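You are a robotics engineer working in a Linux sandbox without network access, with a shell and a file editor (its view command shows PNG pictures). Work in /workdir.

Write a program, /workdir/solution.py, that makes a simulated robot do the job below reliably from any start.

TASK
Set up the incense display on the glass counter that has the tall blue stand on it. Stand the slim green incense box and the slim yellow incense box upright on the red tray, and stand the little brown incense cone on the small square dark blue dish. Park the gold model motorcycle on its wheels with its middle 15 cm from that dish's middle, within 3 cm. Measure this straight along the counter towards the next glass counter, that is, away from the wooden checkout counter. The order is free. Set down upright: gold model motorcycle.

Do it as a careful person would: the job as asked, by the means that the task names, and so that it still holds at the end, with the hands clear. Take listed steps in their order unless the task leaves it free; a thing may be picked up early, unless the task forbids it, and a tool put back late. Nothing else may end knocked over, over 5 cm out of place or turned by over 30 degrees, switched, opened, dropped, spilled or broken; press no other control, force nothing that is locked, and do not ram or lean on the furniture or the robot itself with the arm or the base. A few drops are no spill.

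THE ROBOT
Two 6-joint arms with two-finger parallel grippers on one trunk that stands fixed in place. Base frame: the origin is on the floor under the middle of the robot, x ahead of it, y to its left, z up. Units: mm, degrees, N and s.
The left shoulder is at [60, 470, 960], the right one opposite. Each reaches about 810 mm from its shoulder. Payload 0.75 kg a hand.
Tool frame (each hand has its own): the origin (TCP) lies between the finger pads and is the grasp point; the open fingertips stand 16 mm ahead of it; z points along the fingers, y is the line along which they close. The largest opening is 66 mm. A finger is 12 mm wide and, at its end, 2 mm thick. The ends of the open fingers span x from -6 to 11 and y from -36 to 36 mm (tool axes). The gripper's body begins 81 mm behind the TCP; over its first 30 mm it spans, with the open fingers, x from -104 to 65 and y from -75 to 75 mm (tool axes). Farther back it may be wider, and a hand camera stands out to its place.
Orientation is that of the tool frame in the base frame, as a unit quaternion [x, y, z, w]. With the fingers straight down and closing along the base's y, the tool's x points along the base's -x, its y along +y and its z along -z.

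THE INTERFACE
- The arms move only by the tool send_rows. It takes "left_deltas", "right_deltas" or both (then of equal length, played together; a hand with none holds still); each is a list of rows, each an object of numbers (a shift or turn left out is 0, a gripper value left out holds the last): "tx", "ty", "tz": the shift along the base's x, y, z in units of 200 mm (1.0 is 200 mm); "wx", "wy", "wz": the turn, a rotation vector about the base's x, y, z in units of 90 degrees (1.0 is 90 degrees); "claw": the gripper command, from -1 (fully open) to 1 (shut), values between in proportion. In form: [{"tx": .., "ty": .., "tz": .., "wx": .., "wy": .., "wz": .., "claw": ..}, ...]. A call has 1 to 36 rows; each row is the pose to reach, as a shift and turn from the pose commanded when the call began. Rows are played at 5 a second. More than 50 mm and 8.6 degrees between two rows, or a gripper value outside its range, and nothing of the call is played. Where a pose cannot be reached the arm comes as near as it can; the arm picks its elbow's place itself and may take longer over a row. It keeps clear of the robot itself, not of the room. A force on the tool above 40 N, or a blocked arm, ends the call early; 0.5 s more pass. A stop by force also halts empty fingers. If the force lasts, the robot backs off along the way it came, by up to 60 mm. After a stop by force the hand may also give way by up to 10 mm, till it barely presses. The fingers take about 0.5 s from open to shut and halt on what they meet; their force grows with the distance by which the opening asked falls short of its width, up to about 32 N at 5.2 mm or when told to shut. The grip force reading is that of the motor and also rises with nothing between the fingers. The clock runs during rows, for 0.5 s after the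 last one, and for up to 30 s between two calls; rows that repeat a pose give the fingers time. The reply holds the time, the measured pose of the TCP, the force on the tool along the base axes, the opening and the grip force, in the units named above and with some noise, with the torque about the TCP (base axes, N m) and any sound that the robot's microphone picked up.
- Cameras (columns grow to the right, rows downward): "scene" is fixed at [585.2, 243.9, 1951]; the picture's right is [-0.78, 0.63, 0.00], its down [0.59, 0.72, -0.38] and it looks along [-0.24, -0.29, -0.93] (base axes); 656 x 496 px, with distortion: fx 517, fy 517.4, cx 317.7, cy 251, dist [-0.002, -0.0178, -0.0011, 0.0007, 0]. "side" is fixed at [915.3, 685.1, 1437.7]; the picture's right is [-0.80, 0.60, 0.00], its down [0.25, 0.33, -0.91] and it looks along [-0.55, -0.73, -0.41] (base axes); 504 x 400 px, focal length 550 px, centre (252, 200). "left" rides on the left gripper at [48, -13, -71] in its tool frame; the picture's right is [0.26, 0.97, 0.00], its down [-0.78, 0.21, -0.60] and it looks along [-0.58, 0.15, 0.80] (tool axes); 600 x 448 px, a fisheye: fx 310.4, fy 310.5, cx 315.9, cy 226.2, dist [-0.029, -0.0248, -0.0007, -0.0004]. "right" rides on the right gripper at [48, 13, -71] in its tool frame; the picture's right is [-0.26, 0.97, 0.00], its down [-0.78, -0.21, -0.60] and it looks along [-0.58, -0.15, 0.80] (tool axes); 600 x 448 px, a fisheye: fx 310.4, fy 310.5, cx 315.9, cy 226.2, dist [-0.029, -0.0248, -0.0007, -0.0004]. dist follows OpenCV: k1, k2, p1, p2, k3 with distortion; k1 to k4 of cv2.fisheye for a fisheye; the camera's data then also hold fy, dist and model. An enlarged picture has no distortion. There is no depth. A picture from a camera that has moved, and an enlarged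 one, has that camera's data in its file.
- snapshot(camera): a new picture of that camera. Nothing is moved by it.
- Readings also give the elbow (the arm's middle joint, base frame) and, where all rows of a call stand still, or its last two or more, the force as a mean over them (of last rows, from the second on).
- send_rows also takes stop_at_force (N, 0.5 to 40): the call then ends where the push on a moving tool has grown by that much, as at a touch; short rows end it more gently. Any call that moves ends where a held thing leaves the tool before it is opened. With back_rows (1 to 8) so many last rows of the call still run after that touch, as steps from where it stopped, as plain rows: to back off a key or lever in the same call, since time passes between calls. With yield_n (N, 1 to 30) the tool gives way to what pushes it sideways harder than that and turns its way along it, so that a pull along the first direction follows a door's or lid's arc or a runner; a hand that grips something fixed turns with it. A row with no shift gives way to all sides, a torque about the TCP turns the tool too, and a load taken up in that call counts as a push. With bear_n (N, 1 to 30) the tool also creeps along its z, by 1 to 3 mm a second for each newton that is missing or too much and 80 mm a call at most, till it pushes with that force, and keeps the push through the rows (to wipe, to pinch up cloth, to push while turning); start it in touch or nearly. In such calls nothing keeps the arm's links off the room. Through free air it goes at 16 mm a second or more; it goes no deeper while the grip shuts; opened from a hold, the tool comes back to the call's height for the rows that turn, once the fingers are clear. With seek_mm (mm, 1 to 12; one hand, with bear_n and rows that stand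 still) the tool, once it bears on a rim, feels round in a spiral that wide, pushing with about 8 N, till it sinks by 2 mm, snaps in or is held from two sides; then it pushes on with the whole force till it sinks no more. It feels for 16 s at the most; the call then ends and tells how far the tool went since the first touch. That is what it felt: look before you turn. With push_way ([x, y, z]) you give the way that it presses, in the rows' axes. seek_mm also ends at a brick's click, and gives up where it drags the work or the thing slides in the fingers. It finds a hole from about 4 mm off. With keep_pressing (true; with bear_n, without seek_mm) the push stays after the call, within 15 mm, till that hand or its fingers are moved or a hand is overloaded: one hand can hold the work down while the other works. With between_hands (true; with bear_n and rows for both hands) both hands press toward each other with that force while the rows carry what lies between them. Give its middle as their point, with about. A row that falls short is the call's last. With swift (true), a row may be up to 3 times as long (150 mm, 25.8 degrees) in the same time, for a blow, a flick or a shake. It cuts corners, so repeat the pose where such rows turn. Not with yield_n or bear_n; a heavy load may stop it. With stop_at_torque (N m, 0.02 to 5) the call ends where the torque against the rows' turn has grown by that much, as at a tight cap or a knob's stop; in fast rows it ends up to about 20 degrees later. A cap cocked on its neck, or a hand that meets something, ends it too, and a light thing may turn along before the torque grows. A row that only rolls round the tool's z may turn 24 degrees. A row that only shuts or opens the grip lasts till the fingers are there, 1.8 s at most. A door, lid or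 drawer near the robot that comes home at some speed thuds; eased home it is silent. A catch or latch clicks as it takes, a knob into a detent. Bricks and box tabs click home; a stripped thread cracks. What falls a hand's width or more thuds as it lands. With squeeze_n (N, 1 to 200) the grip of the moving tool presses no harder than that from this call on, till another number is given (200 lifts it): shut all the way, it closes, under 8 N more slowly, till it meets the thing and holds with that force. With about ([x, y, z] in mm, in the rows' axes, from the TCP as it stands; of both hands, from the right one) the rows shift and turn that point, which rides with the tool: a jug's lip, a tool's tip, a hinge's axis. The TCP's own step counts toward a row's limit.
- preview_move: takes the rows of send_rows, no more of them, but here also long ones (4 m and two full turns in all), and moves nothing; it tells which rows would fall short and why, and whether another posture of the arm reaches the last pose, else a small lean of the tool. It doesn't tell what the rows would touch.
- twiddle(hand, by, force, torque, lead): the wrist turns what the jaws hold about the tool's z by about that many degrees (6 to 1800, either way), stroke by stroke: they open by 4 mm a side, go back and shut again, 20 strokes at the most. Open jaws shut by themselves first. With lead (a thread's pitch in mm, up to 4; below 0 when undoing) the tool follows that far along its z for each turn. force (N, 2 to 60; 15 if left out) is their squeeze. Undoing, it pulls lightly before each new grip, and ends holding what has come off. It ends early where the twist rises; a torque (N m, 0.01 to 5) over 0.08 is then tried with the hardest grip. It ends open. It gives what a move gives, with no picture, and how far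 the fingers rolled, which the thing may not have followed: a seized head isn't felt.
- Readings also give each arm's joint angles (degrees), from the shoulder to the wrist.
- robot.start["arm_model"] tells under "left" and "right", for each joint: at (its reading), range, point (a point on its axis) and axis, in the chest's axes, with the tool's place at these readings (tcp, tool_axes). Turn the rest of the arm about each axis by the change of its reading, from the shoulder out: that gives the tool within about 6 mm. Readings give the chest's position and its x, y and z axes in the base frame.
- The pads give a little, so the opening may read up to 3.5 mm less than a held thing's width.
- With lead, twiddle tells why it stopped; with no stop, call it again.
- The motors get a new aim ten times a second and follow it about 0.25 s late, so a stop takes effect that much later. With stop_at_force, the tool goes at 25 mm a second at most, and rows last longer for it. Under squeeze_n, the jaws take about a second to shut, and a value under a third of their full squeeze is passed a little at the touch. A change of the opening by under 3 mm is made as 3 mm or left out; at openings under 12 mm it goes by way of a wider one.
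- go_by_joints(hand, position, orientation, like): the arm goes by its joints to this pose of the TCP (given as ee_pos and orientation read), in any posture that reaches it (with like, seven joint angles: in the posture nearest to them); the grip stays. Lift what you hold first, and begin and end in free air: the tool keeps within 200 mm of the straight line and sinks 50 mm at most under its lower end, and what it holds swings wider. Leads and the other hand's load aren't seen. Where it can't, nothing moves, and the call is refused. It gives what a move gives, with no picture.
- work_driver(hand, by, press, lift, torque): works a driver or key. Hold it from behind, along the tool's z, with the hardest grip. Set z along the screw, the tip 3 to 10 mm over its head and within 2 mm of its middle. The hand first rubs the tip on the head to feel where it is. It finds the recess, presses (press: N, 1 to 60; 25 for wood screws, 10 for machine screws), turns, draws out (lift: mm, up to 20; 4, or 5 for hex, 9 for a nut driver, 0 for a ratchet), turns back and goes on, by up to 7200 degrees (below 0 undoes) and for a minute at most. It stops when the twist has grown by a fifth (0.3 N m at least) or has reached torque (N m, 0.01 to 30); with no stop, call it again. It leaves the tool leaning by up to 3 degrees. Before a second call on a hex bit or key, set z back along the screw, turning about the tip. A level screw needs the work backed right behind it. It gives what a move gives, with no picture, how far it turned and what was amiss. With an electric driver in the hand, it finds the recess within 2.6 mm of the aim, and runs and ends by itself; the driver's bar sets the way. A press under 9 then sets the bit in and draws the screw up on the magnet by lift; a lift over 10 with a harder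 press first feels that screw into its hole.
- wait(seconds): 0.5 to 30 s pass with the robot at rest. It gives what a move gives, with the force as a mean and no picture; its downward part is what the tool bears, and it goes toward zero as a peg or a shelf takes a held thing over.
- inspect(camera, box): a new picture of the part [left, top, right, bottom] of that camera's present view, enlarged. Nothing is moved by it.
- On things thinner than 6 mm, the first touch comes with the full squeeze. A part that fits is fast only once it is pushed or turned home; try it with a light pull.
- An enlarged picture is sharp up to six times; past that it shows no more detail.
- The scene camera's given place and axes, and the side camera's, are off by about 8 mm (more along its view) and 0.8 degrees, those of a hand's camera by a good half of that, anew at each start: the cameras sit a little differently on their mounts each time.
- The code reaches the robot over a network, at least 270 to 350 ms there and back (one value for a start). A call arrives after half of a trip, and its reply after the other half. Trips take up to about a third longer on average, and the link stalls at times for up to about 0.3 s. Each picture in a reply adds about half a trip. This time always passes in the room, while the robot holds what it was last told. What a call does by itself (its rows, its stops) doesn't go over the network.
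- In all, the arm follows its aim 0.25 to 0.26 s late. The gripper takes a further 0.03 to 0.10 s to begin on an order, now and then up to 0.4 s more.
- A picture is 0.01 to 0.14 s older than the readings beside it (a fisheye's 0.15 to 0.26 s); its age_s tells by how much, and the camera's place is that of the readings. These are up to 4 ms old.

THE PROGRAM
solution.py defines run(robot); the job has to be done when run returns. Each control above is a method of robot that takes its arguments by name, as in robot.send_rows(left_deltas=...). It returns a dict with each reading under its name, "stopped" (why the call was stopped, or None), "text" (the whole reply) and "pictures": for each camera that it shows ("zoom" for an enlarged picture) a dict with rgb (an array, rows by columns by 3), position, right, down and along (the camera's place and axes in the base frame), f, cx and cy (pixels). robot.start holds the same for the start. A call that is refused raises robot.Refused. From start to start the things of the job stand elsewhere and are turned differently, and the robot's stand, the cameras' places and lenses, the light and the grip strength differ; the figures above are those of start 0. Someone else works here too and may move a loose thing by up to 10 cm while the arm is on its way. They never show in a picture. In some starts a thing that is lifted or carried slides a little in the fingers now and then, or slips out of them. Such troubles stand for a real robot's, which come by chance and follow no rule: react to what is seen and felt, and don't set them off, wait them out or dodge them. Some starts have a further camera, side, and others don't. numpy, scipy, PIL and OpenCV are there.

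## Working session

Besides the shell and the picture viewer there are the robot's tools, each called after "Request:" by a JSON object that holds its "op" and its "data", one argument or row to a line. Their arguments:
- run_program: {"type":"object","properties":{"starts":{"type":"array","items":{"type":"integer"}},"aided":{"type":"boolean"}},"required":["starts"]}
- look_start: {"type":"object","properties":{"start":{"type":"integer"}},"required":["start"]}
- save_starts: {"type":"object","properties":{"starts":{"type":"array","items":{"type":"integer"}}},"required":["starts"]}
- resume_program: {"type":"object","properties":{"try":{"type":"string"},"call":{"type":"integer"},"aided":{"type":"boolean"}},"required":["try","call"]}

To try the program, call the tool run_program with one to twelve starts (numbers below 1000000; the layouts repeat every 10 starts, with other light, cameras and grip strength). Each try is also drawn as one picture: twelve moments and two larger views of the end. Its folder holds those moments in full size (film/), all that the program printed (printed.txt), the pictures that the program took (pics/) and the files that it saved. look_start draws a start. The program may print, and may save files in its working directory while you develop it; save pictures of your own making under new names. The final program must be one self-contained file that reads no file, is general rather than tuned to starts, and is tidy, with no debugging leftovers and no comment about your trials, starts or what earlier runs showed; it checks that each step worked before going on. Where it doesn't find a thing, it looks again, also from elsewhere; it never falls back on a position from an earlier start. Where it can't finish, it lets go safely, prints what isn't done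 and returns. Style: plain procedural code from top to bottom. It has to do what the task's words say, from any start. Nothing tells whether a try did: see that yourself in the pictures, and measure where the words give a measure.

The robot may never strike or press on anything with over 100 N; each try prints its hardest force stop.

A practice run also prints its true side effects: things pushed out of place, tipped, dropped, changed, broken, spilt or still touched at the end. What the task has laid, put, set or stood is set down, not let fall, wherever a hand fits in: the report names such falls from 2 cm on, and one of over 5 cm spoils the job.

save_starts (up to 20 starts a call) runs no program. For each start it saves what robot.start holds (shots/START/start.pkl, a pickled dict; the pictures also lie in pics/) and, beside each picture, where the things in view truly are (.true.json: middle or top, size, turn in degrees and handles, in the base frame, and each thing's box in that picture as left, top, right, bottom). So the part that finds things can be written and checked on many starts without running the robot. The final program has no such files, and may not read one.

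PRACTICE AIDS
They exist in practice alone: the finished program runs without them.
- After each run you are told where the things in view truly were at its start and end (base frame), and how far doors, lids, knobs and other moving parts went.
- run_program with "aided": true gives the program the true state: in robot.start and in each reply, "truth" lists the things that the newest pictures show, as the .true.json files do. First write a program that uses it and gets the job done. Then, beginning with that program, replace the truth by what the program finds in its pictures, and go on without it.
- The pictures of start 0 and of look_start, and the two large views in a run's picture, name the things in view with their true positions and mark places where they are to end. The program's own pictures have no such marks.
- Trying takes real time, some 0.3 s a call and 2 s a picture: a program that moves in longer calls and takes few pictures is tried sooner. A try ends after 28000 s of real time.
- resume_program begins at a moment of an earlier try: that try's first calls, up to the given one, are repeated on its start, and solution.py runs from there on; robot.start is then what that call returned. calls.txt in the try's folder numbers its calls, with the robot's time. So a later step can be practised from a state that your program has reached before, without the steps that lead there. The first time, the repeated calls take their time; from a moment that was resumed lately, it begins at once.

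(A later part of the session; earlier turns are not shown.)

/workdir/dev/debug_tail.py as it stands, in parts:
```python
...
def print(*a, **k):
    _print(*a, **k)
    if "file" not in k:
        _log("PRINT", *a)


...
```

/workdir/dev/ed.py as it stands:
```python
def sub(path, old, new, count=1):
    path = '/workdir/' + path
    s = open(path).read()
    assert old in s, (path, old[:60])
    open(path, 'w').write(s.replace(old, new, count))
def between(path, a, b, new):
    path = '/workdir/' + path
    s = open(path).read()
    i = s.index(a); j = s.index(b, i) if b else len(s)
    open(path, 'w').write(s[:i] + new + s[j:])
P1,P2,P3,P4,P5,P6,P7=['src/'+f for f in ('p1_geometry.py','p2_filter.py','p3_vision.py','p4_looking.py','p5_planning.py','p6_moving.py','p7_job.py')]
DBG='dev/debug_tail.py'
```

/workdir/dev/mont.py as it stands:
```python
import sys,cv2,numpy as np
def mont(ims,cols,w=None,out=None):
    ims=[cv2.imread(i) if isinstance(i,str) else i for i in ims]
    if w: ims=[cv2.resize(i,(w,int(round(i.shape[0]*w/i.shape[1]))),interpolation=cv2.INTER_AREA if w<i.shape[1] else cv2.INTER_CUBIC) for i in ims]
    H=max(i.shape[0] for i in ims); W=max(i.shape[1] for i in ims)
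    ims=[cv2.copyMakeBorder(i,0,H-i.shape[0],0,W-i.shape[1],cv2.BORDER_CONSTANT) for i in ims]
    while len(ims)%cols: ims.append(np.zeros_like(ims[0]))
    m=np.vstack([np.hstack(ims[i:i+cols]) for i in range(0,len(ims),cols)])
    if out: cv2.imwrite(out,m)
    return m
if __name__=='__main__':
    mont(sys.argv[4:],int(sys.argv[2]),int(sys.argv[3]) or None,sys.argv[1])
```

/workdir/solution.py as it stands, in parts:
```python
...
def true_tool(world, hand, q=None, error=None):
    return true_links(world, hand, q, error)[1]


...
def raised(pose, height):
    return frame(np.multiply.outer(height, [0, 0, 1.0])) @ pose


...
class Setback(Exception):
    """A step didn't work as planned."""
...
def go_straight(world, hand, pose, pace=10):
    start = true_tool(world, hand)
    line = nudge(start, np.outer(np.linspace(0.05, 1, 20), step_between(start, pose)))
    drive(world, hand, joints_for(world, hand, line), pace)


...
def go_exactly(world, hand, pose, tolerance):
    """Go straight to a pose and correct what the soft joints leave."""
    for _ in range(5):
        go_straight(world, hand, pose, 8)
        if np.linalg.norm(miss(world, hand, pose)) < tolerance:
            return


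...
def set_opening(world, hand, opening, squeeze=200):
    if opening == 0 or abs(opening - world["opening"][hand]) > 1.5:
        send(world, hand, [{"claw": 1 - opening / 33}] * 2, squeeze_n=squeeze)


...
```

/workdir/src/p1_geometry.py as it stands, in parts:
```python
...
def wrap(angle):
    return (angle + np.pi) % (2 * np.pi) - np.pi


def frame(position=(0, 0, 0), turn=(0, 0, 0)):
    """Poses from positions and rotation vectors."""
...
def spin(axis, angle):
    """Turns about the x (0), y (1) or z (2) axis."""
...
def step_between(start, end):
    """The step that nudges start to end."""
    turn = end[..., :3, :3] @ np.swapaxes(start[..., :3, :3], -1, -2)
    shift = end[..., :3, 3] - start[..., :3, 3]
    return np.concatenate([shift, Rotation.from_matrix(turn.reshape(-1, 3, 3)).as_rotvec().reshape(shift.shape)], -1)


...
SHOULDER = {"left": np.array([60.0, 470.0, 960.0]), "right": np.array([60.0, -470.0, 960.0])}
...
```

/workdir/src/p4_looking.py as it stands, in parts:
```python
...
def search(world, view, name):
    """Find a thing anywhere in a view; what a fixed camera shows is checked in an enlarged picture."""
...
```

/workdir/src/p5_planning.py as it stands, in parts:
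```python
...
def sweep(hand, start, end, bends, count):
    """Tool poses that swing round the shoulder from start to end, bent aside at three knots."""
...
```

```bash
cd /workdir/dev && cat > e3.py <<'EOF'
from ed import *
between(P5,'def sweep(','    poses[:, :3, 3] = SHOULDER','''def sweep(hand, start, end, bends, count):
    """Tool poses that swing round the shoulder from start to end, bent aside at three knots."""
    share, ends = np.linspace(0, 1, count), np.array([start, end])
    x, y, z = (ends[:, :3, 3] - SHOULDER[hand]).T
    bearings = np.arctan2(y, x)
    headings = bearings + wrap(np.arctan2(-ends[:, 0, 1], ends[:, 1, 1]) - bearings)    # within the wrist's stops
    bearing, heading, radius, height = (np.interp(share, [0, 1], pair) for pair in (bearings, headings, np.hypot(x, y), z))
    first, last = spin(2, -headings) @ ends
    poses = spin(2, heading) @ frame(turn=np.outer(share, step_between(first, last)[3:])) @ first
''')
EOF
python3 e3.py; (time python3 t8.py cone 12 > /tmp/a.txt) 2>&1 | grep real & (time python3 t8.py green_box 10 1 > /tmp/b.txt) 2>&1 | grep real; wait; grep -v "goals 0" /tmp/a.txt; cat /tmp/b.txt
```

```text
real	0m40.075s
real	2m55.652s
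layout 0 [443. 158.] phi 6
  cone        left c  6.0    6/  2  180/  2 [405.  90.] tilt 102 low 38 ['402', '95', '426'] turning_places 4.5s
  cone        left c  7.1   -0/ 46  105/-44 [389.   3.] tilt 12 low 31 ['388', '77', '444'] spare_places 4.6s
    ['turni', 'spare', 'goals']
layout 1 [437.   7.] phi 12
  cone       right c 15.7   12/ 26  150/ 26 [403. -97.] tilt 102 low 38 ['503', '113', '453'] turning_places 2.5s
  cone        left c  7.0  -30/ 46  135/-44 [388. -28.] tilt 12 low 31 ['522', '176', '474'] spare_places 7.0s
    ['goals', 'turni', 'spare', 'goals']
layout 2 [322. 146.] phi 108
  cone        left c  8.6  -72/ 42  105/-42 [389.   5.] tilt 18 low 32 ['267', '160', '447'] spare_places 6.6s
    ['spare', 'goals']
layout 3 [575.  81.] phi 233
    ['goals', 'UNDONE cone']
layout 4 [425. 149.] phi 247
  cone       right c  7.6   67/ 46 -150/-44 [387.  -2.] tilt 12 low 31 ['601', '259', '496'] spare_places 4.5s
    ['spare', 'goals']
layout 5 [414.  84.] phi 260
  cone       right c  6.6   80/ 46 -105/-44 [389.  -3.] tilt 12 low 31 ['493', '144', '443'] spare_places 3.5s
    ['goals', 'spare', 'goals']
layout 6 [505. -45.] phi 336
    ['UNDONE cone']
layout 7 [453. 168.] phi 122
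  cone        left c  8.8  -58/ 42  105/-42 [389.   5.] tilt 18 low 32 ['320', '182', '447'] spare_places 4.7s
    ['goals', 'spare', 'goals']
layout 8 [514. 207.] phi 30
  cone        left c 14.7   30/ 26 -150/ 26 [403. 127.] tilt 102 low 38 ['406', '153', '408'] turning_places 4.1s
  cone       right c  7.4   30/ 46 -150/-44 [387.  -2.] tilt 12 low 31 ['546', '175', '455'] spare_places 7.7s
    ['turni', 'spare', 'goals']
layout 9 [475. 122.] phi 21
  cone        left c 10.7   21/ 14 -165/ 14 [404. 124.] tilt 102 low 38 ['436', '92', '410'] turning_places 3.0s
  cone        left c  7.6   15/ 46  105/-44 [389.   3.] tilt 12 low 31 ['382', '107', '447'] spare_places 5.9s
    ['goals', 'turni', 'spare', 'goals']
layout 0 [386. 173.] phi 83
  cone        left c  5.9   83/ -2  180/ -2 [405.  60.] tilt 102 low 38 ['338', '128', '449'] turning_places 4.3s
  cone       right c  6.5   -0/ 46 -105/-44 [389.  -3.] tilt 12 low 31 ['529', '148', '443'] spare_places 5.1s
    ['turni', 'spare', 'goals']
layout 1 [389.  26.] phi 209
  cone       right c  6.0   29/ 42 -105/-42 [389.  -5.] tilt 18 low 32 ['456', '80', '476'] spare_places 3.3s
    ['goals', 'spare', 'goals']
layout 0 [428. -56.] phi 147
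  green box   left c 15.8  -33/ 30  150/-60 [625.  12.] tilt 0 low 17 ['447', '371', '569'] goals 0.1s
    ['goals']
layout 1 [456. -16.] phi 224
  green box  right c  0.4   44/ 38 -165/-52 [ 553. -139.] tilt 0 low 17 ['369', '199', '447'] goals 0.9s
    ['goals']
layout 2 [449. -17.] phi 231
  green box  right c  0.3   51/ 38 -135/-52 [ 575. -133.] tilt 0 low 17 ['362', '230', '499'] goals 0.6s
    ['goals']
layout 3 [502. -28.] phi 53
    ['UNDONE green box']
layout 4 [329.  28.] phi 301
  green box  right c  1.9  121/ 18 -180/-72 [566. -96.] tilt 0 low 18 ['504', '222', '603'] goals 0.5s
    ['goals']
layout 5 [ 431. -170.] phi 290
  yellow box right c  2.7   -0/ 42   45/ 42 [580. -66.] tilt 0 low 40 ['212', '377', '494'] goals 0.6s
  green box  right c  9.5  -70/  2  -15/ 92 [ 544. -147.] tilt 0 low 16 ['389', '179', '446'] goals 1.6s
    ['goals', 'goals']
layout 6 [ 515. -274.] phi 135
  green box  right c  0.4  -45/ 34 -150/-56 [ 688. -242.] tilt 0 low 17 ['367', '246', '497'] goals 2.5s
    ['goals']
layout 7 [390. -42.] phi 143
  green box   left c 25.5  -37/ 34  120/-56 [595.  12.] tilt 0 low 17 ['412', '307', '540'] goals 0.1s
    ['goals']
layout 8 [290.  82.] phi 38
  green box   left c  2.3 -142/ 26  150/-64 [ 469. -132.] tilt 0 low 17 ['366', '289', '606'] goals 1.3s
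    ['goals']
layout 9 [ 467. -109.] phi 93
  green box   left c  2.8  -87/ 42  105/-48 [420.   0.] tilt 0 low 17 ['487', '225', '446'] spare_places 2.0s
  green box  right c  0.2   15/ 30   -0/ 30 [ 586. -182.] tilt 0 low 40 ['466', '247', '525'] goals 0.3s
    ['spare', 'goals']
```

```bash
cd /workdir && cat > dev/tip_tail.py <<'EOF'


# ---- deliberately tip the cone once (cone only)
_put_down = put_down
_next_transfer = next_transfer
_in_place = in_place
_T = {"done": False}


def in_place(world, name):
    return True if name != "cone" else _in_place(world, name)


def put_down(world, hand, name, places):
    if name == "cone" and not _T["done"]:
        _T["done"] = True
        rng = np.random.default_rng(int(abs(world["robot"].start["left_wrist_force"][0] * 1000)))
        set_opening(world, hand, 24)
        tool = raised(true_tool(world, hand), 19)
        go_exactly(world, hand, tool, 2)
        go_straight(world, hand, tool @ frame((0, 28 * rng.choice([-1, 1]), 0)), 12)
        raise Setback("tipped on purpose")
    return _put_down(world, hand, name, places)
EOF
cat > build.sh <<'EOF'
#!/bin/bash
# build.sh [clean | extra_tail] : assemble solution.py
cd /workdir
cat src/p[0-9]*.py > solution.py
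if [ "$1" != clean ]; then cat dev/debug_tail.py >> solution.py; if [ -n "$1" ]; then cat dev/$1_tail.py >> solution.py; fi; fi
python3 -c "exec(compile(open('solution.py').read(),'s','exec'),{})" && wc -l solution.py
EOF
./build.sh tip
```

```text
1663 solution.py
```

Request:
{"op": "run_program", "data": {
  "starts": [0,5,7,9],
  "aided": true
}}

```text
start 0: the program ran to its end; ended at 318 s after 174 calls; force stops 0; side effects: none; picture: runs/012_start0/film.png
truly, at the start (base frame, mm): incense box middle [339.0, -208.0, 1005.0], turned 29.0 degrees; rolling tray top [646.0, -81.0, 939.0], turned 77.0 degrees; incense box middle [346.0, -37.0, 1005.0], turned 131.0 degrees; incense cone middle [360.0, 167.0, 951.0], turned 28.0 degrees; incense dish top [526.0, 130.0, 939.0], turned 180.0 degrees; gold motorcycle ornament middle [394.0, 281.0, 980.0], turned 180.0 degrees; far case glass top top [595.0, -185.0, 935.0], turned 90.0 degrees; incense dish middle [526.0, 130.0, 939.0], turned 180.0 degrees; rolling paper box middle [430.0, 514.0, 1000.0], turned 92.0 degrees; rolling paper box middle [430.0, 514.0, 974.0], turned 90.0 degrees; rolling tray middle [646.0, -81.0, 944.0], turned 77.0 degrees; rolling paper box middle [430.0, 514.0, 948.0], turned 84.0 degrees; glass pipe middle [461.0, 134.0, 729.0], turned 86.0 degrees; glass pipe middle [454.0, 230.0, 729.0], turned 89.0 degrees; pouch pack middle [561.0, -418.0, 1147.0], turned 90.0 degrees; glass pipe middle [466.0, -57.0, 729.0], turned 89.0 degrees
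truly, at the end (base frame, mm): incense box middle [339.0, -208.0, 1005.0], turned 29.0 degrees; rolling tray top [646.0, -81.0, 939.0], turned 77.0 degrees; incense box middle [346.0, -37.0, 1005.0], turned 131.0 degrees; incense cone middle [524.0, 131.0, 955.0], turned 157.0 degrees; incense dish top [526.0, 130.0, 939.0], turned 180.0 degrees; gold motorcycle ornament middle [394.0, 281.0, 980.0], turned 180.0 degrees; far case glass top top [595.0, -185.0, 935.0], turned 90.0 degrees; rolling paper box middle [430.0, 514.0, 1000.0], turned 92.0 degrees; rolling paper box middle [430.0, 514.0, 974.0], turned 90.0 degrees; rolling paper box middle [430.0, 514.0, 948.0], turned 84.0 degrees; blue counter display middle [590.0, -470.0, 1110.0], turned 90.0 degrees; pouch pack middle [561.0, -418.0, 1147.0], turned 90.0 degrees; pouch pack middle [562.0, -476.0, 1147.0], turned 90.0 degrees; cone carton middle [410.0, -750.0, 1107.0], turned 92.0 degrees; pouch pack middle [561.0, -535.0, 1147.0], turned 90.0 degrees; cone carton middle [410.0, -750.0, 992.0], turned 92.0 degrees
Trying again: tipped on purpose
The display is set up.
calls 174, robot time 317, cpu 31

start 5: the program ran to its end; ended at 148 s after 83 calls; force stops 0; side effects: none; picture: runs/012_start5/film.png
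truly, at the start (base frame, mm): incense box middle [400.0, -283.0, 1005.0], turned -180.0 degrees; rolling tray top [596.0, -91.0, 939.0], turned 80.0 degrees; incense box middle [392.0, -198.0, 1005.0], turned -4.0 degrees; incense cone middle [371.0, 13.0, 951.0], turned 180.0 degrees; incense dish top [455.0, 147.0, 939.0], turned -180.0 degrees; gold motorcycle ornament middle [439.0, 228.0, 980.0], turned -180.0 degrees; far case glass top top [595.0, -185.0, 935.0], turned 90.0 degrees; incense dish middle [455.0, 147.0, 939.0], turned -180.0 degrees; rolling tray middle [596.0, -91.0, 944.0], turned 80.0 degrees; pouch pack middle [561.0, -418.0, 1147.0], turned 90.0 degrees; rolling paper box middle [430.0, 479.0, 1000.0], turned 92.0 degrees; rolling paper box middle [430.0, 479.0, 974.0], turned 90.0 degrees; blue counter display middle [590.0, -470.0, 1110.0], turned 90.0 degrees; rolling paper box middle [430.0, 479.0, 948.0], turned 84.0 degrees; glass pipe middle [461.0, 135.0, 729.0], turned 86.0 degrees; glass pipe middle [462.0, -152.0, 729.0], turned 87.0 degrees
truly, at the end (base frame, mm): incense box middle [400.0, -283.0, 1005.0], turned -180.0 degrees; rolling tray top [596.0, -91.0, 939.0], turned 80.0 degrees; incense box middle [392.0, -198.0, 1005.0], turned -4.0 degrees; incense cone middle [453.0, 145.0, 955.0], turned -73.0 degrees; incense dish top [455.0, 147.0, 939.0], turned 180.0 degrees; gold motorcycle ornament middle [439.0, 228.0, 980.0], turned -180.0 degrees; far case glass top top [595.0, -185.0, 935.0], turned 90.0 degrees; rolling paper box middle [430.0, 479.0, 1000.0], turned 92.0 degrees; rolling paper box middle [430.0, 479.0, 974.0], turned 90.0 degrees; rolling paper box middle [430.0, 479.0, 948.0], turned 84.0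 degrees; blue counter display middle [590.0, -470.0, 1110.0], turned 90.0 degrees; pouch pack middle [561.0, -418.0, 1147.0], turned 90.0 degrees; pouch pack middle [562.0, -476.0, 1147.0], turned 90.0 degrees; cone carton middle [410.0, -750.0, 1107.0], turned 92.0 degrees; cone carton middle [410.0, -750.0, 992.0], turned 92.0 degrees
Trying again: tipped on purpose
The display is set up.
calls 83, robot time 147, cpu 13

start 7: the program ran to its end; ended at 173 s after 109 calls; force stops 0; side effects: none; picture: runs/012_start7/film.png
truly, at the start (base frame, mm): incense box middle [423.0, -231.0, 1005.0], turned -28.0 degrees; rolling tray top [633.0, -75.0, 939.0], turned -92.0 degrees; incense box middle [298.0, -49.0, 1005.0], turned -97.0 degrees; incense cone middle [289.0, 144.0, 951.0], turned -52.0 degrees; incense dish top [599.0, 152.0, 939.0], turned -180.0 degrees; gold motorcycle ornament middle [338.0, 230.0, 980.0], turned -180.0 degrees; far case glass top top [545.0, -135.0, 935.0], turned 90.0 degrees; rolling paper box middle [380.0, 528.0, 1000.0], turned 92.0 degrees; incense dish middle [599.0, 152.0, 939.0], turned -180.0 degrees; pouch pack middle [511.0, -368.0, 1147.0], turned 90.0 degrees; rolling paper box middle [380.0, 528.0, 974.0], turned 90.0 degrees; rolling tray middle [633.0, -75.0, 944.0], turned -92.0 degrees; rolling paper box middle [380.0, 528.0, 948.0], turned 84.0 degrees; blue counter display middle [540.0, -420.0, 1110.0], turned 90.0 degrees; glass pipe middle [412.0, -102.0, 729.0], turned 87.0 degrees; glass pipe middle [416.0, -6.0, 729.0], turned 89.0 degrees
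truly, at the end (base frame, mm): incense box middle [423.0, -231.0, 1005.0], turned -28.0 degrees; rolling tray top [633.0, -75.0, 939.0], turned -92.0 degrees; incense box middle [298.0, -49.0, 1005.0], turned -97.0 degrees; incense cone middle [599.0, 153.0, 955.0], turned -102.0 degrees; incense dish top [599.0, 152.0, 939.0], turned -180.0 degrees; gold motorcycle ornament middle [338.0, 230.0, 980.0], turned -180.0 degrees; far case glass top top [545.0, -135.0, 935.0], turned 90.0 degrees; rolling paper box middle [380.0, 528.0, 1000.0], turned 92.0 degrees; blue counter display middle [540.0, -420.0, 1110.0], turned 90.0 degrees; rolling paper box middle [380.0, 528.0, 974.0], turned 90.0 degrees; rolling paper box middle [380.0, 528.0, 948.0], turned 84.0 degrees; cone carton middle [360.0, -700.0, 1107.0], turned 92.0 degrees; pouch pack middle [511.0, -368.0, 1147.0], turned 90.0 degrees; cone carton middle [360.0, -700.0, 992.0], turned 92.0 degrees
Trying again: tipped on purpose
The display is set up.
calls 109, robot time 172, cpu 16

start 9: the program ran to its end; ended at 152 s after 89 calls; force stops 0; side effects: none; picture: runs/012_start9/film.png
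truly, at the start (base frame, mm): incense box middle [465.0, -256.0, 1005.0], turned -27.0 degrees; rolling tray top [653.0, -174.0, 939.0], turned 169.0 degrees; incense box middle [424.0, -80.0, 1005.0], turned 12.0 degrees; incense cone middle [391.0, 105.0, 951.0], turned -57.0 degrees; incense dish top [553.0, 132.0, 939.0], turned -180.0 degrees; gold motorcycle ornament middle [431.0, 317.0, 980.0], turned -180.0 degrees; far case glass top top [545.0, -135.0, 935.0], turned 90.0 degrees; incense dish middle [553.0, 132.0, 939.0], turned -180.0 degrees; rolling paper box middle [483.0, 480.0, 1000.0], turned 92.0 degrees; pouch pack middle [511.0, -368.0, 1147.0], turned 90.0 degrees; rolling paper box middle [483.0, 480.0, 974.0], turned 90.0 degrees; rolling paper box middle [483.0, 480.0, 948.0], turned 84.0 degrees; blue counter display middle [540.0, -420.0, 1110.0], turned 90.0 degrees; pouch pack middle [512.0, -426.0, 1147.0], turned 90.0 degrees; pouch pack middle [577.0, -368.0, 1062.0], turned 90.0 degrees; glass pipe middle [412.0, -102.0, 729.0], turned 87.0 degrees
truly, at the end (base frame, mm): incense box middle [465.0, -256.0, 1005.0], turned -27.0 degrees; rolling tray top [653.0, -174.0, 939.0], turned 169.0 degrees; incense box middle [424.0, -80.0, 1005.0], turned 12.0 degrees; incense cone middle [554.0, 134.0, 955.0], turned -46.0 degrees; incense dish top [553.0, 132.0, 939.0], turned -180.0 degrees; gold motorcycle ornament middle [431.0, 317.0, 980.0], turned -180.0 degrees; far case glass top top [545.0, -135.0, 935.0], turned 90.0 degrees; blue counter display middle [540.0, -420.0, 1110.0], turned 90.0 degrees; cone carton middle [360.0, -700.0, 1107.0], turned 92.0 degrees; pouch pack middle [512.0, -426.0, 1147.0], turned 90.0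 degrees; pouch pack middle [511.0, -484.0, 1147.0], turned 90.0 degrees; pouch pack middle [511.0, -368.0, 1147.0], turned 90.0 degrees; rolling paper box middle [483.0, 480.0, 1000.0], turned 92.0 degrees; rolling paper box middle [483.0, 480.0, 974.0], turned 90.0 degrees; cone carton middle [360.0, -700.0, 992.0], turned 92.0 degrees; rolling paper box middle [483.0, 480.0, 948.0], turned 84.0 degrees
Trying again: tipped on purpose
The display is set up.
calls 89, robot time 151, cpu 14
```

```bash
cd /workdir && for s in 0 5 7 9; do echo == $s; grep -E "PLAN|search|PRINT|STOP|cost|cone  .*(unclear|missing)|opening|seat" runs/012_start$s/log.txt | awk '$1>25' | grep -v "(66,)" | cut -c1-140; done
```

```text
== 0
  26   46.0   opening left (40,) 40.0
  34   55.0       cone        unclear m0.00 v0.31 c0.00 e[ 3.3 -0.5  0.2] y0 t0/0 
  34   55.0   search scene cone False [363.3 166.5 935.2] e[ 3.3 -0.5  0.2] y0 t0/0
  36   61.3   opening left (0, 6) 13.9
  37   62.8   opening left (24,) 24.0
  39   66.9 PRINT Trying again: tipped on purpose
  40   68.4   opening left (48.0,) 47.9
  45   73.2   search scene cone True [364.8 155.1 943.3] e[ 3.2 -1.5  0. ] y0 t102/101
  47   80.4     cost cone goals 212.3 left
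  47   80.4     cost cone spare_places 215.4 left
  47   80.4     cost cone turning_places 5.3 left
  47   80.4 PLAN left cone hold [ 1.  -0.   0.2] turning_places
  49   91.0   opening left (40,) 40.0
  59  105.9   opening left (0, 6) 14.5
  61  108.3   seat cone [0. 0. 0. 0. 0. 0.] w14.5 low 36 e[ 5.1 -1.4 -0.9] y0 t102/101
  64  114.7   seat cone [0. 0. 0. 0. 0. 0.] w14.5 low 37 e[ 4. -1. -1.] y0 t102/102
  67  119.9   seat cone [0. 0. 0. 0. 0. 0.] w14.5 low 39 e[ 3.2 -1.2 -0.6] y0 t102/101
  70  124.3   seat cone [0. 0. 0. 0. 0. 0.] w14.5 low 37 e[ 2.5 -1.3 -0.7] y0 t102/102
  73  128.2   seat cone [0. 0. 0. 0. 0. 0.] w14.5 low 38 e[ 2.3 -1.5 -1. ] y0 t102/101
  76  132.0   seat cone [0. 0. 0. 0. 0. 0.] w14.5 low 8 e[ 2.3 -1.  -0.4] y0 t102/101
  79  137.3   opening left (29.0,) 29.4
  84  151.8     cost cone goals 213.5 left
  84  151.8     cost cone spare_places 7.8 left
  84  151.8 PLAN left cone hold [ 0.9  0.  -0.5] spare_places
  86  163.6   opening left (40,) 40.0
  96  178.4   opening left (0, 6) 15.1
  98  180.9   seat cone [0. 0. 0. 0. 0. 0.] w15.1 low 37 e[ 3.4  1.7 -1.4] y0 t102/102
 101  187.0   seat cone [0. 0. 0. 0. 0. 0.] w15.1 low 34 e[ 3.7  1.5 -0.9] y0 t90/90
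 104  192.2   seat cone [0. 0. 0. 0. 0. 0.] w15.1 low 34 e[ 5.1  1.3 -0.7] y0 t81/81
 107  197.3   seat cone [0. 0. 0. 0. 0. 0.] w15.1 low 32 e[ 5.1  0.3 -0.9] y0 t70/70
 110  202.6   seat cone [0. 0. 0. 0. 0. 0.] w15.1 low 30 e[ 5.4 -0.2 -1.1] y0 t59/58
 113  207.7   seat cone [0. 0. 0. 0. 0. 0.] w15.1 low 32 e[ 5.4 -0.7 -1.3] y0 t47/47
 116  212.9   seat cone [0. 0. 0. 0. 0. 0.] w15.1 low 32 e[ 4.8 -2.1 -1.3] y0 t37/37
 119  217.9   seat cone [0. 0. 0. 0. 0. 0.] w15.1 low 36 e[ 3.5 -1.6 -1.2] y0 t27/28
 122  222.7   seat cone [0. 0. 0. 0. 0. 0.] w15.1 low 38 e[ 3.4 -1.9 -0.6] y0 t18/18
 125  226.6   seat cone [0. 0. 0. 0. 0. 0.] w15.1 low 10 e[ 4.6 -0.4  1.1] y0 t18/18
 128  231.8   opening left (30.2,) 29.9
 134  248.1     cost cone goals 0.3 left
 134  248.1 PLAN left cone hold [ 0.1 -0.4 -0.9] goals
 136  256.8   opening left (40,) 40.0
 146  271.9   opening left (0, 6) 15.0
 148  274.7   seat cone [0. 0. 0. 0. 0. 0.] w15.0 low 39 e[ 4.8 -1.1 -2.9] y0 t0/1
 151  279.2   seat cone [0. 0. 0. 0. 0. 0.] w15.0 low 39 e[ 5.6 -1.8 -3.3] y0 t0/1
 154  283.6   seat cone [0. 0. 0. 0. 0. 0.] w15.0 low 38 e[ 5.9 -2.6 -3.4] y0 t0/1
 157  287.8   seat cone [0. 0. 0. 0. 0. 0.] w15.0 low 42 e[ 7.  -2.3 -2.2] y0 t1/1
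 160  292.0   seat cone [0. 0. 0. 0. 0. 0.] w15.0 low 36 e[ 7.  -1.7 -2. ] y0 t0/1
 163  295.9   seat cone [0. 0. 0. 0. 0. 0.] w15.0 low 39 e[ 7.1 -1.1 -2.2] y0 t0/1
 166  299.6   seat cone [0. 0. 0. 0. 0. 0.] w15.0 low 13 e[ 7.7 -0.7 -2.5] y0 t0/1
 169  305.0   opening left (30.0,) 29.9
 174  317.4 PLAN
 174  317.4 PRINT The display is set up.
 174  317.4 PRINT calls 174, robot time 317, cpu 31
== 5
  32   57.7   opening left (0, 6) 12.9
  33   59.2   opening left (24,) 23.8
  36   64.5 PRINT Trying again: tipped on purpose
  37   66.0   opening left (47.6,) 48.0
  41   70.7   search scene cone True [367.5  12.7 935. ] e[-2.5  0.7  0. ] y0 t0/0
  43   78.0     cost cone goals 0.7 left
  43   78.0 PLAN left cone hold [ 0.3 -0.3 -0.9] goals
  45   85.8   opening left (40,) 39.8
  55  100.5   opening left (0, 6) 14.0
  57  103.0   seat cone [0. 0. 0. 0. 0. 0.] w14.0 low 34 e[-1.1 -0.6  0.1] y0 t0/1
  60  107.6   seat cone [0. 0. 0. 0. 0. 0.] w14.0 low 35 e[-1.1  0.3  0.8] y0 t1/1
  63  111.8   seat cone [0. 0. 0. 0. 0. 0.] w14.0 low 40 e[-1.2  0.9  0.5] y0 t0/0
  66  116.3   seat cone [0. 0. 0. 0. 0. 0.] w14.0 low 36 e[-0.7  1.7  0.7] y0 t0/0
  69  121.1   seat cone [0. 0. 0. 0. 0. 0.] w14.0 low 38 e[-1.9  3.3  0.4] y0 t0/0
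  72  125.2   seat cone [0. 0. 0. 0. 0. 0.] w14.0 low 37 e[-0.3  3.7  0.8] y0 t0/0
  75  128.7   seat cone [0. 0. 0. 0. 0. 0.] w14.0 low 13 e[-0.1  4.  -0.1] y0 t0/0
  78  134.2   opening left (28.0,) 28.1
  83  146.8 PLAN
  83  146.8 PRINT The display is set up.
  83  146.8 PRINT calls 83, robot time 147, cpu 13
== 7
  29   50.9       cone        unclear m0.54 v1.00 c0.57 e[ 1.8 -1.7  0.3] y0 t0/0 
  29   50.9   search left cone False [290.8 142.3 935.3] e[ 1.8 -1.7  0.3] y0 t0/0
  32   57.1   opening left (0, 6) 13.0
  33   58.5   opening left (24,) 24.0
  35   62.7 PRINT Trying again: tipped on purpose
  36   64.1   opening left (48.0,) 48.0
  40   68.8   search scene cone True [294.  141.3 935. ] e[ 3.  -1.7  0. ] y0 t0/0
  42   76.0     cost cone goals 1.6 left
  42   76.0 PLAN left cone hold [ 0.5  0.3 -0.8] goals
  44   83.4   opening left (40,) 39.8
  54   97.9   opening left (0, 6) 13.6
  56  100.4   seat cone [0. 0. 0. 0. 0. 0.] w13.6 low 38 e[ 2.2 -1.  -0.2] y0 t0/0
  59  104.3   seat cone [0. 0. 0. 0. 0. 0.] w13.6 low 38 e[ 3.  -0.2 -0.5] y0 t0/0
  62  108.0   seat cone [0. 0. 0. 0. 0. 0.] w13.6 low 38 e[ 3.8 -0.6  0. ] y0 t0/0
  65  111.4   seat cone [0. 0. 0. 0. 0. 0.] w13.6 low 38 e[ 3.6 -0.  -0.7] y0 t1/0
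  68  115.0   seat cone [0. 0. 0. 0. 0. 0.] w13.6 low 38 e[ 3.3 -0.  -0.8] y0 t0/1
  71  118.6   seat cone [0. 0. 0. 0. 0. 0.] w13.6 low 37 e[ 4.2 -0.1 -0.7] y0 t0/0
  74  122.1   seat cone [0. 0. 0. 0. 0. 0.] w13.6 low 37 e[ 4.  -0.1 -0.1] y0 t0/0
  77  125.6   seat cone [0. 0. 0. 0. 0. 0.] w13.6 low 39 e[ 3.5 -0.4 -0. ] y0 t0/0
  80  129.2   seat cone [0. 0. 0. 0. 0. 0.] w13.6 low 38 e[ 3.6 -0.4 -0.4] y0 t0/1
  83  132.8   seat cone [0. 0. 0. 0. 0. 0.] w13.6 low 38 e[ 4.  -1.2  0.5] y0 t0/0
  86  136.1   seat cone [0. 0. 0. 0. 0. 0.] w13.6 low 37 e[ 3.2 -0.7  0.1] y0 t0/1
  89  139.8   seat cone [0. 0. 0. 0. 0. 0.] w13.6 low 38 e[ 2.4 -1.2 -0.1] y0 t0/0
  92  143.4   seat cone [0. 0. 0. 0. 0. 0.] w13.6 low 38 e[ 2.9 -0.7 -0.4] y0 t0/1
  95  146.9   seat cone [0. 0. 0. 0. 0. 0.] w13.6 low 38 e[ 1.8 -1.4  0. ] y0 t0/0
  98  150.6   seat cone [0. 0. 0. 0. 0. 0.] w13.6 low 38 e[ 2.4 -1.6  0.1] y0 t0/1
 101  154.2   seat cone [0. 0. 0. 0. 0. 0.] w13.6 low 12 e[ 3.4 -1.4 -0.9] y0 t0/0
 104  159.2   opening left (27.2,) 27.5
 109  172.1 PLAN
 109  172.1 PRINT The display is set up.
 109  172.1 PRINT calls 109, robot time 172, cpu 16
== 9
  26   43.3   search scene cone True [388.  105.2 935.2] e[-3.   0.2  0.2] y0 t0/0
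  36   63.2   opening left (0, 6) 12.7
  37   64.7   opening left (24,) 23.7
  40   70.2 PRINT Trying again: tipped on purpose
  41   71.7   opening left (47.4,) 47.6
  45   76.6   search scene cone False  
  48   83.5   search scene cone True [387.2 105.6 935. ] e[-3.8  0.6  0. ] y0 t0/0
  48   83.5     cost cone goals 0.2 left
  48   83.5 PLAN left cone hold [ 0.3 -0.3 -0.9] goals
  50   91.8   opening left (40,) 39.8
  60  107.1   opening left (0, 6) 13.1
  62  109.5   seat cone [0. 0. 0. 0. 0. 0.] w13.1 low 35 e[-3.5  0.5  0. ] y0 t0/0
  65  113.4   seat cone [0. 0. 0. 0. 0. 0.] w13.1 low 39 e[-3.8  0.3 -0.3] y0 t0/0
  68  117.2   seat cone [0. 0. 0. 0. 0. 0.] w13.1 low 36 e[-3.2  0.2 -0.2] y0 t0/0
  71  120.7   seat cone [0. 0. 0. 0. 0. 0.] w13.1 low 39 e[-3.8  0.3 -0.2] y0 t0/0
  74  124.2   seat cone [0. 0. 0. 0. 0. 0.] w13.1 low 36 e[-3.8  0.7 -0.3] y0 t0/0
  77  127.7   seat cone [0. 0. 0. 0. 0. 0.] w13.1 low 39 e[-4.4 -0.1  1.5] y0 t0/1
  81  132.7   seat cone [0. 0. 0. 0. 0. 0.] w13.1 low 13 e[-4.6 -0.3  2.2] y0 t0/0
  84  138.1   opening left (26.2,) 26.0
  89  150.9 PLAN
  89  150.9 PRINT The display is set up.
  89  150.9 PRINT calls 89, robot time 151, cpu 14
```

```bash
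cd /workdir && python3 - <<'EOF'
import re,glob,collections
import numpy as np
S=collections.defaultdict(list)
for f in sorted(glob.glob('runs/01[012]_*/log.txt')):
    cam=None
    for l in open(f):
        if 'study' in l: cam=l.split()[-1]
        m=re.search(r'^\s*(\d+).*?(green box|yellow box|cone|dish|tray|motorcycle)\s+(seen|unclear|missing)\s+m(\S+) v(\S+) c(\S+)',l)
        if m and float(m[5])>.7: S[(m[2],'hand' if cam in('left','right') else cam)].append((float(m[6]),float(m[4]),m[3][0],f[5:16],m[1]))
for k,v in sorted(S.items()):
    v.sort(); print(k,len(v),[(a,b,c,d[2:].replace('_start',':').strip('/'),e) for a,b,c,d,e in v[:7]])
EOF
python3 dev/mont.py /tmp/m.png 3 600 runs/012_start7/o026_left.jpg runs/012_start7/o029_left.jpg runs/012_start0/o056_left.jpg runs/012_start0/o093_left.jpg runs/012_start0/o125_left.jpg runs/012_start0/o143_left.jpg
```

```text
('cone', 'hand') 191 [(0.0, 0.0, 'm', '1:12', '116'), (0.02, 0.07, 'm', '0:1', '112'), (0.45, 0.56, 's', '0:12', '168'), (0.47, 0.59, 's', '0:14', '162'), (0.48, 0.54, 'm', '0:17', '101'), (0.49, 0.57, 's', '0:12', '129'), (0.51, 0.59, 's', '0:17', '104')]
('cone', 'scene') 406 [(0.42, 0.91, 's', '2:9', '89'), (0.44, 0.88, 's', '0:6', '149'), (0.44, 0.96, 's', '1:6', '179'), (0.45, 0.68, 's', '1:5', '174'), (0.45, 0.8, 's', '0:15', '110'), (0.45, 0.96, 's', '0:6', '132'), (0.45, 0.98, 's', '0:6', '145')]
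('cone', 'side') 27 [(0.66, 0.91, 's', '2:0', '15'), (0.67, 0.94, 's', '0:6', '123'), (0.68, 0.94, 's', '0:6', '158'), (0.7, 0.89, 's', '0:1', '9'), (0.7, 0.98, 's', '0:14', '160'), (0.72, 0.98, 's', '0:14', '119'), (0.74, 0.99, 's', '2:9', '11')]
('dish', 'hand') 177 [(0.15, 0.31, 'm', '0:17', '19'), (0.19, 0.45, 'm', '0:18', '19'), (0.24, 0.46, 'm', '2:7', '19'), (0.25, 0.65, 's', '1:6', '22'), (0.26, 0.58, 's', '0:12', '69'), (0.27, 0.52, 'm', '0:12', '66'), (0.29, 0.6, 's', '0:18', '75')]
('dish', 'scene') 524 [(0.74, 0.93, 's', '2:0', '174'), (0.78, 1.0, 's', '1:6', '175'), (0.79, 0.98, 's', '2:9', '89'), (0.79, 0.99, 's', '1:6', '146'), (0.79, 0.99, 's', '1:6', '179'), (0.79, 1.0, 's', '1:6', '157'), (0.79, 1.0, 's', '1:6', '166')]
('dish', 'side') 30 [(0.61, 0.78, 's', '0:14', '119'), (0.63, 0.7, 's', '2:0', '15'), (0.66, 0.78, 's', '0:14', '79'), (0.68, 0.74, 's', '1:14', '267'), (0.71, 0.57, 's', '0:19', '9'), (0.82, 0.79, 's', '0:12', '127'), (0.84, 0.74, 's', '1:14', '155')]
('green box', 'hand') 88 [(0.83, 0.91, 's', '0:6', '92'), (0.85, 0.83, 's', '1:14', '171'), (0.85, 0.84, 's', '1:14', '282'), (0.86, 0.88, 's', '0:6', '128'), (0.86, 0.88, 's', '0:6', '163'), (0.87, 0.93, 's', '0:18', '22'), (0.88, 0.8, 's', '2:0', '21')]
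('green box', 'scene') 486 [(0.0, 0.0, 'm', '0:14', '77'), (0.83, 0.81, 's', '0:19', '53'), (0.83, 0.96, 's', '1:2', '66'), (0.83, 0.97, 's', '1:2', '75'), (0.83, 0.98, 's', '1:2', '69'), (0.83, 0.98, 's', '1:2', '72'), (0.83, 0.98, 's', '1:2', '81')]
('green box', 'side') 27 [(0.92, 0.93, 's', '1:14', '267'), (0.92, 0.94, 's', '1:14', '155'), (0.94, 0.95, 's', '0:12', '127'), (0.94, 0.95, 's', '0:12', '166'), (0.94, 0.95, 's', '0:12', '92'), (0.94, 0.96, 's', '0:12', '58'), (0.97, 0.8, 's', '0:12', '9')]
('motorcycle', 'hand') 71 [(0.29, 0.42, 'm', '1:2', '68'), (0.36, 0.36, 'm', '0:1', '22'), (0.43, 0.21, 'm', '0:6', '19'), (0.46, 0.36, 'u', '1:12', '70'), (0.47, 0.45, 'm', '0:12', '66'), (0.51, 0.47, 'u', '1:6', '19'), (0.53, 0.63, 's', '0:17', '77')]
('motorcycle', 'scene') 480 [(0.81, 0.86, 's', '0:17', '126'), (0.81, 0.88, 's', '1:6', '185'), (0.83, 0.83, 's', '0:6', '66'), (0.83, 0.85, 's', '0:6', '30'), (0.83, 0.85, 's', '0:6', '33'), (0.83, 0.85, 's', '0:6', '53'), (0.83, 0.85, 's', '1:6', '111')]
('motorcycle', 'side') 30 [(0.73, 0.69, 's', '0:17', '9'), (0.74, 0.72, 's', '0:12', '166'), (0.81, 0.57, 's', '0:6', '123'), (0.81, 0.58, 's', '0:6', '54'), (0.81, 0.58, 's', '0:6', '87'), (0.81, 0.59, 's', '0:6', '21'), (0.81, 0.59, 's', '0:6', '9')]
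('tray', 'hand') 36 [(0.57, 0.95, 's', '1:2', '71'), (0.74, 0.97, 's', '1:2', '68'), (0.8, 0.72, 's', '1:14', '22'), (0.8, 0.97, 's', '0:19', '78'), (0.83, 0.94, 's', '1:12', '70'), (0.93, 0.97, 's', '0:6', '128'), (0.94, 0.88, 's', '1:14', '28')]
('tray', 'scene') 526 [(0.81, 0.94, 's', '0:14', '77'), (0.84, 0.92, 's', '0:14', '103'), (0.84, 0.93, 's', '0:14', '107'), (0.84, 0.93, 's', '0:14', '114'), (0.84, 0.93, 's', '0:14', '117'), (0.84, 0.93, 's', '0:14', '128'), (0.84, 0.93, 's', '0:14', '132')]
('tray', 'side') 28 [(0.82, 0.77, 's', '0:14', '79'), (0.82, 0.83, 's', '0:14', '119'), (0.82, 0.83, 's', '0:14', '160'), (0.97, 0.98, 's', '0:12', '127'), (0.97, 0.98, 's', '0:12', '92'), (0.98, 0.85, 's', '1:14', '155'), (0.98, 0.86, 's', '0:14', '9')]
('yellow box', 'hand') 101 [(0.72, 0.67, 's', '1:14', '160'), (0.73, 0.87, 's', '1:5', '78'), (0.75, 0.72, 's', '0:14', '48'), (0.76, 0.78, 's', '1:2', '177'), (0.78, 0.85, 's', '1:2', '174'), (0.79, 0.78, 's', '0:17', '48'), (0.79, 0.8, 's', '1:12', '165')]
('yellow box', 'scene') 468 [(0.43, 0.06, 'm', '0:14', '61'), (0.7, 0.16, 'u', '0:14', '66'), (0.82, 0.79, 's', '0:6', '51'), (0.82, 0.83, 's', '1:15', '118'), (0.82, 0.83, 's', '1:15', '124'), (0.83, 0.8, 's', '1:15', '135'), (0.83, 0.81, 's', '1:15', '114')]
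('yellow box', 'side') 33 [(0.91, 0.88, 's', '1:14', '267'), (0.91, 0.9, 's', '1:14', '155'), (0.95, 0.98, 's', '0:14', '79'), (0.96, 0.98, 's', '0:14', '119'), (0.96, 0.98, 's', '0:14', '160'), (0.96, 0.99, 's', '0:6', '123'), (0.96, 0.99, 's', '0:6', '158')]
```

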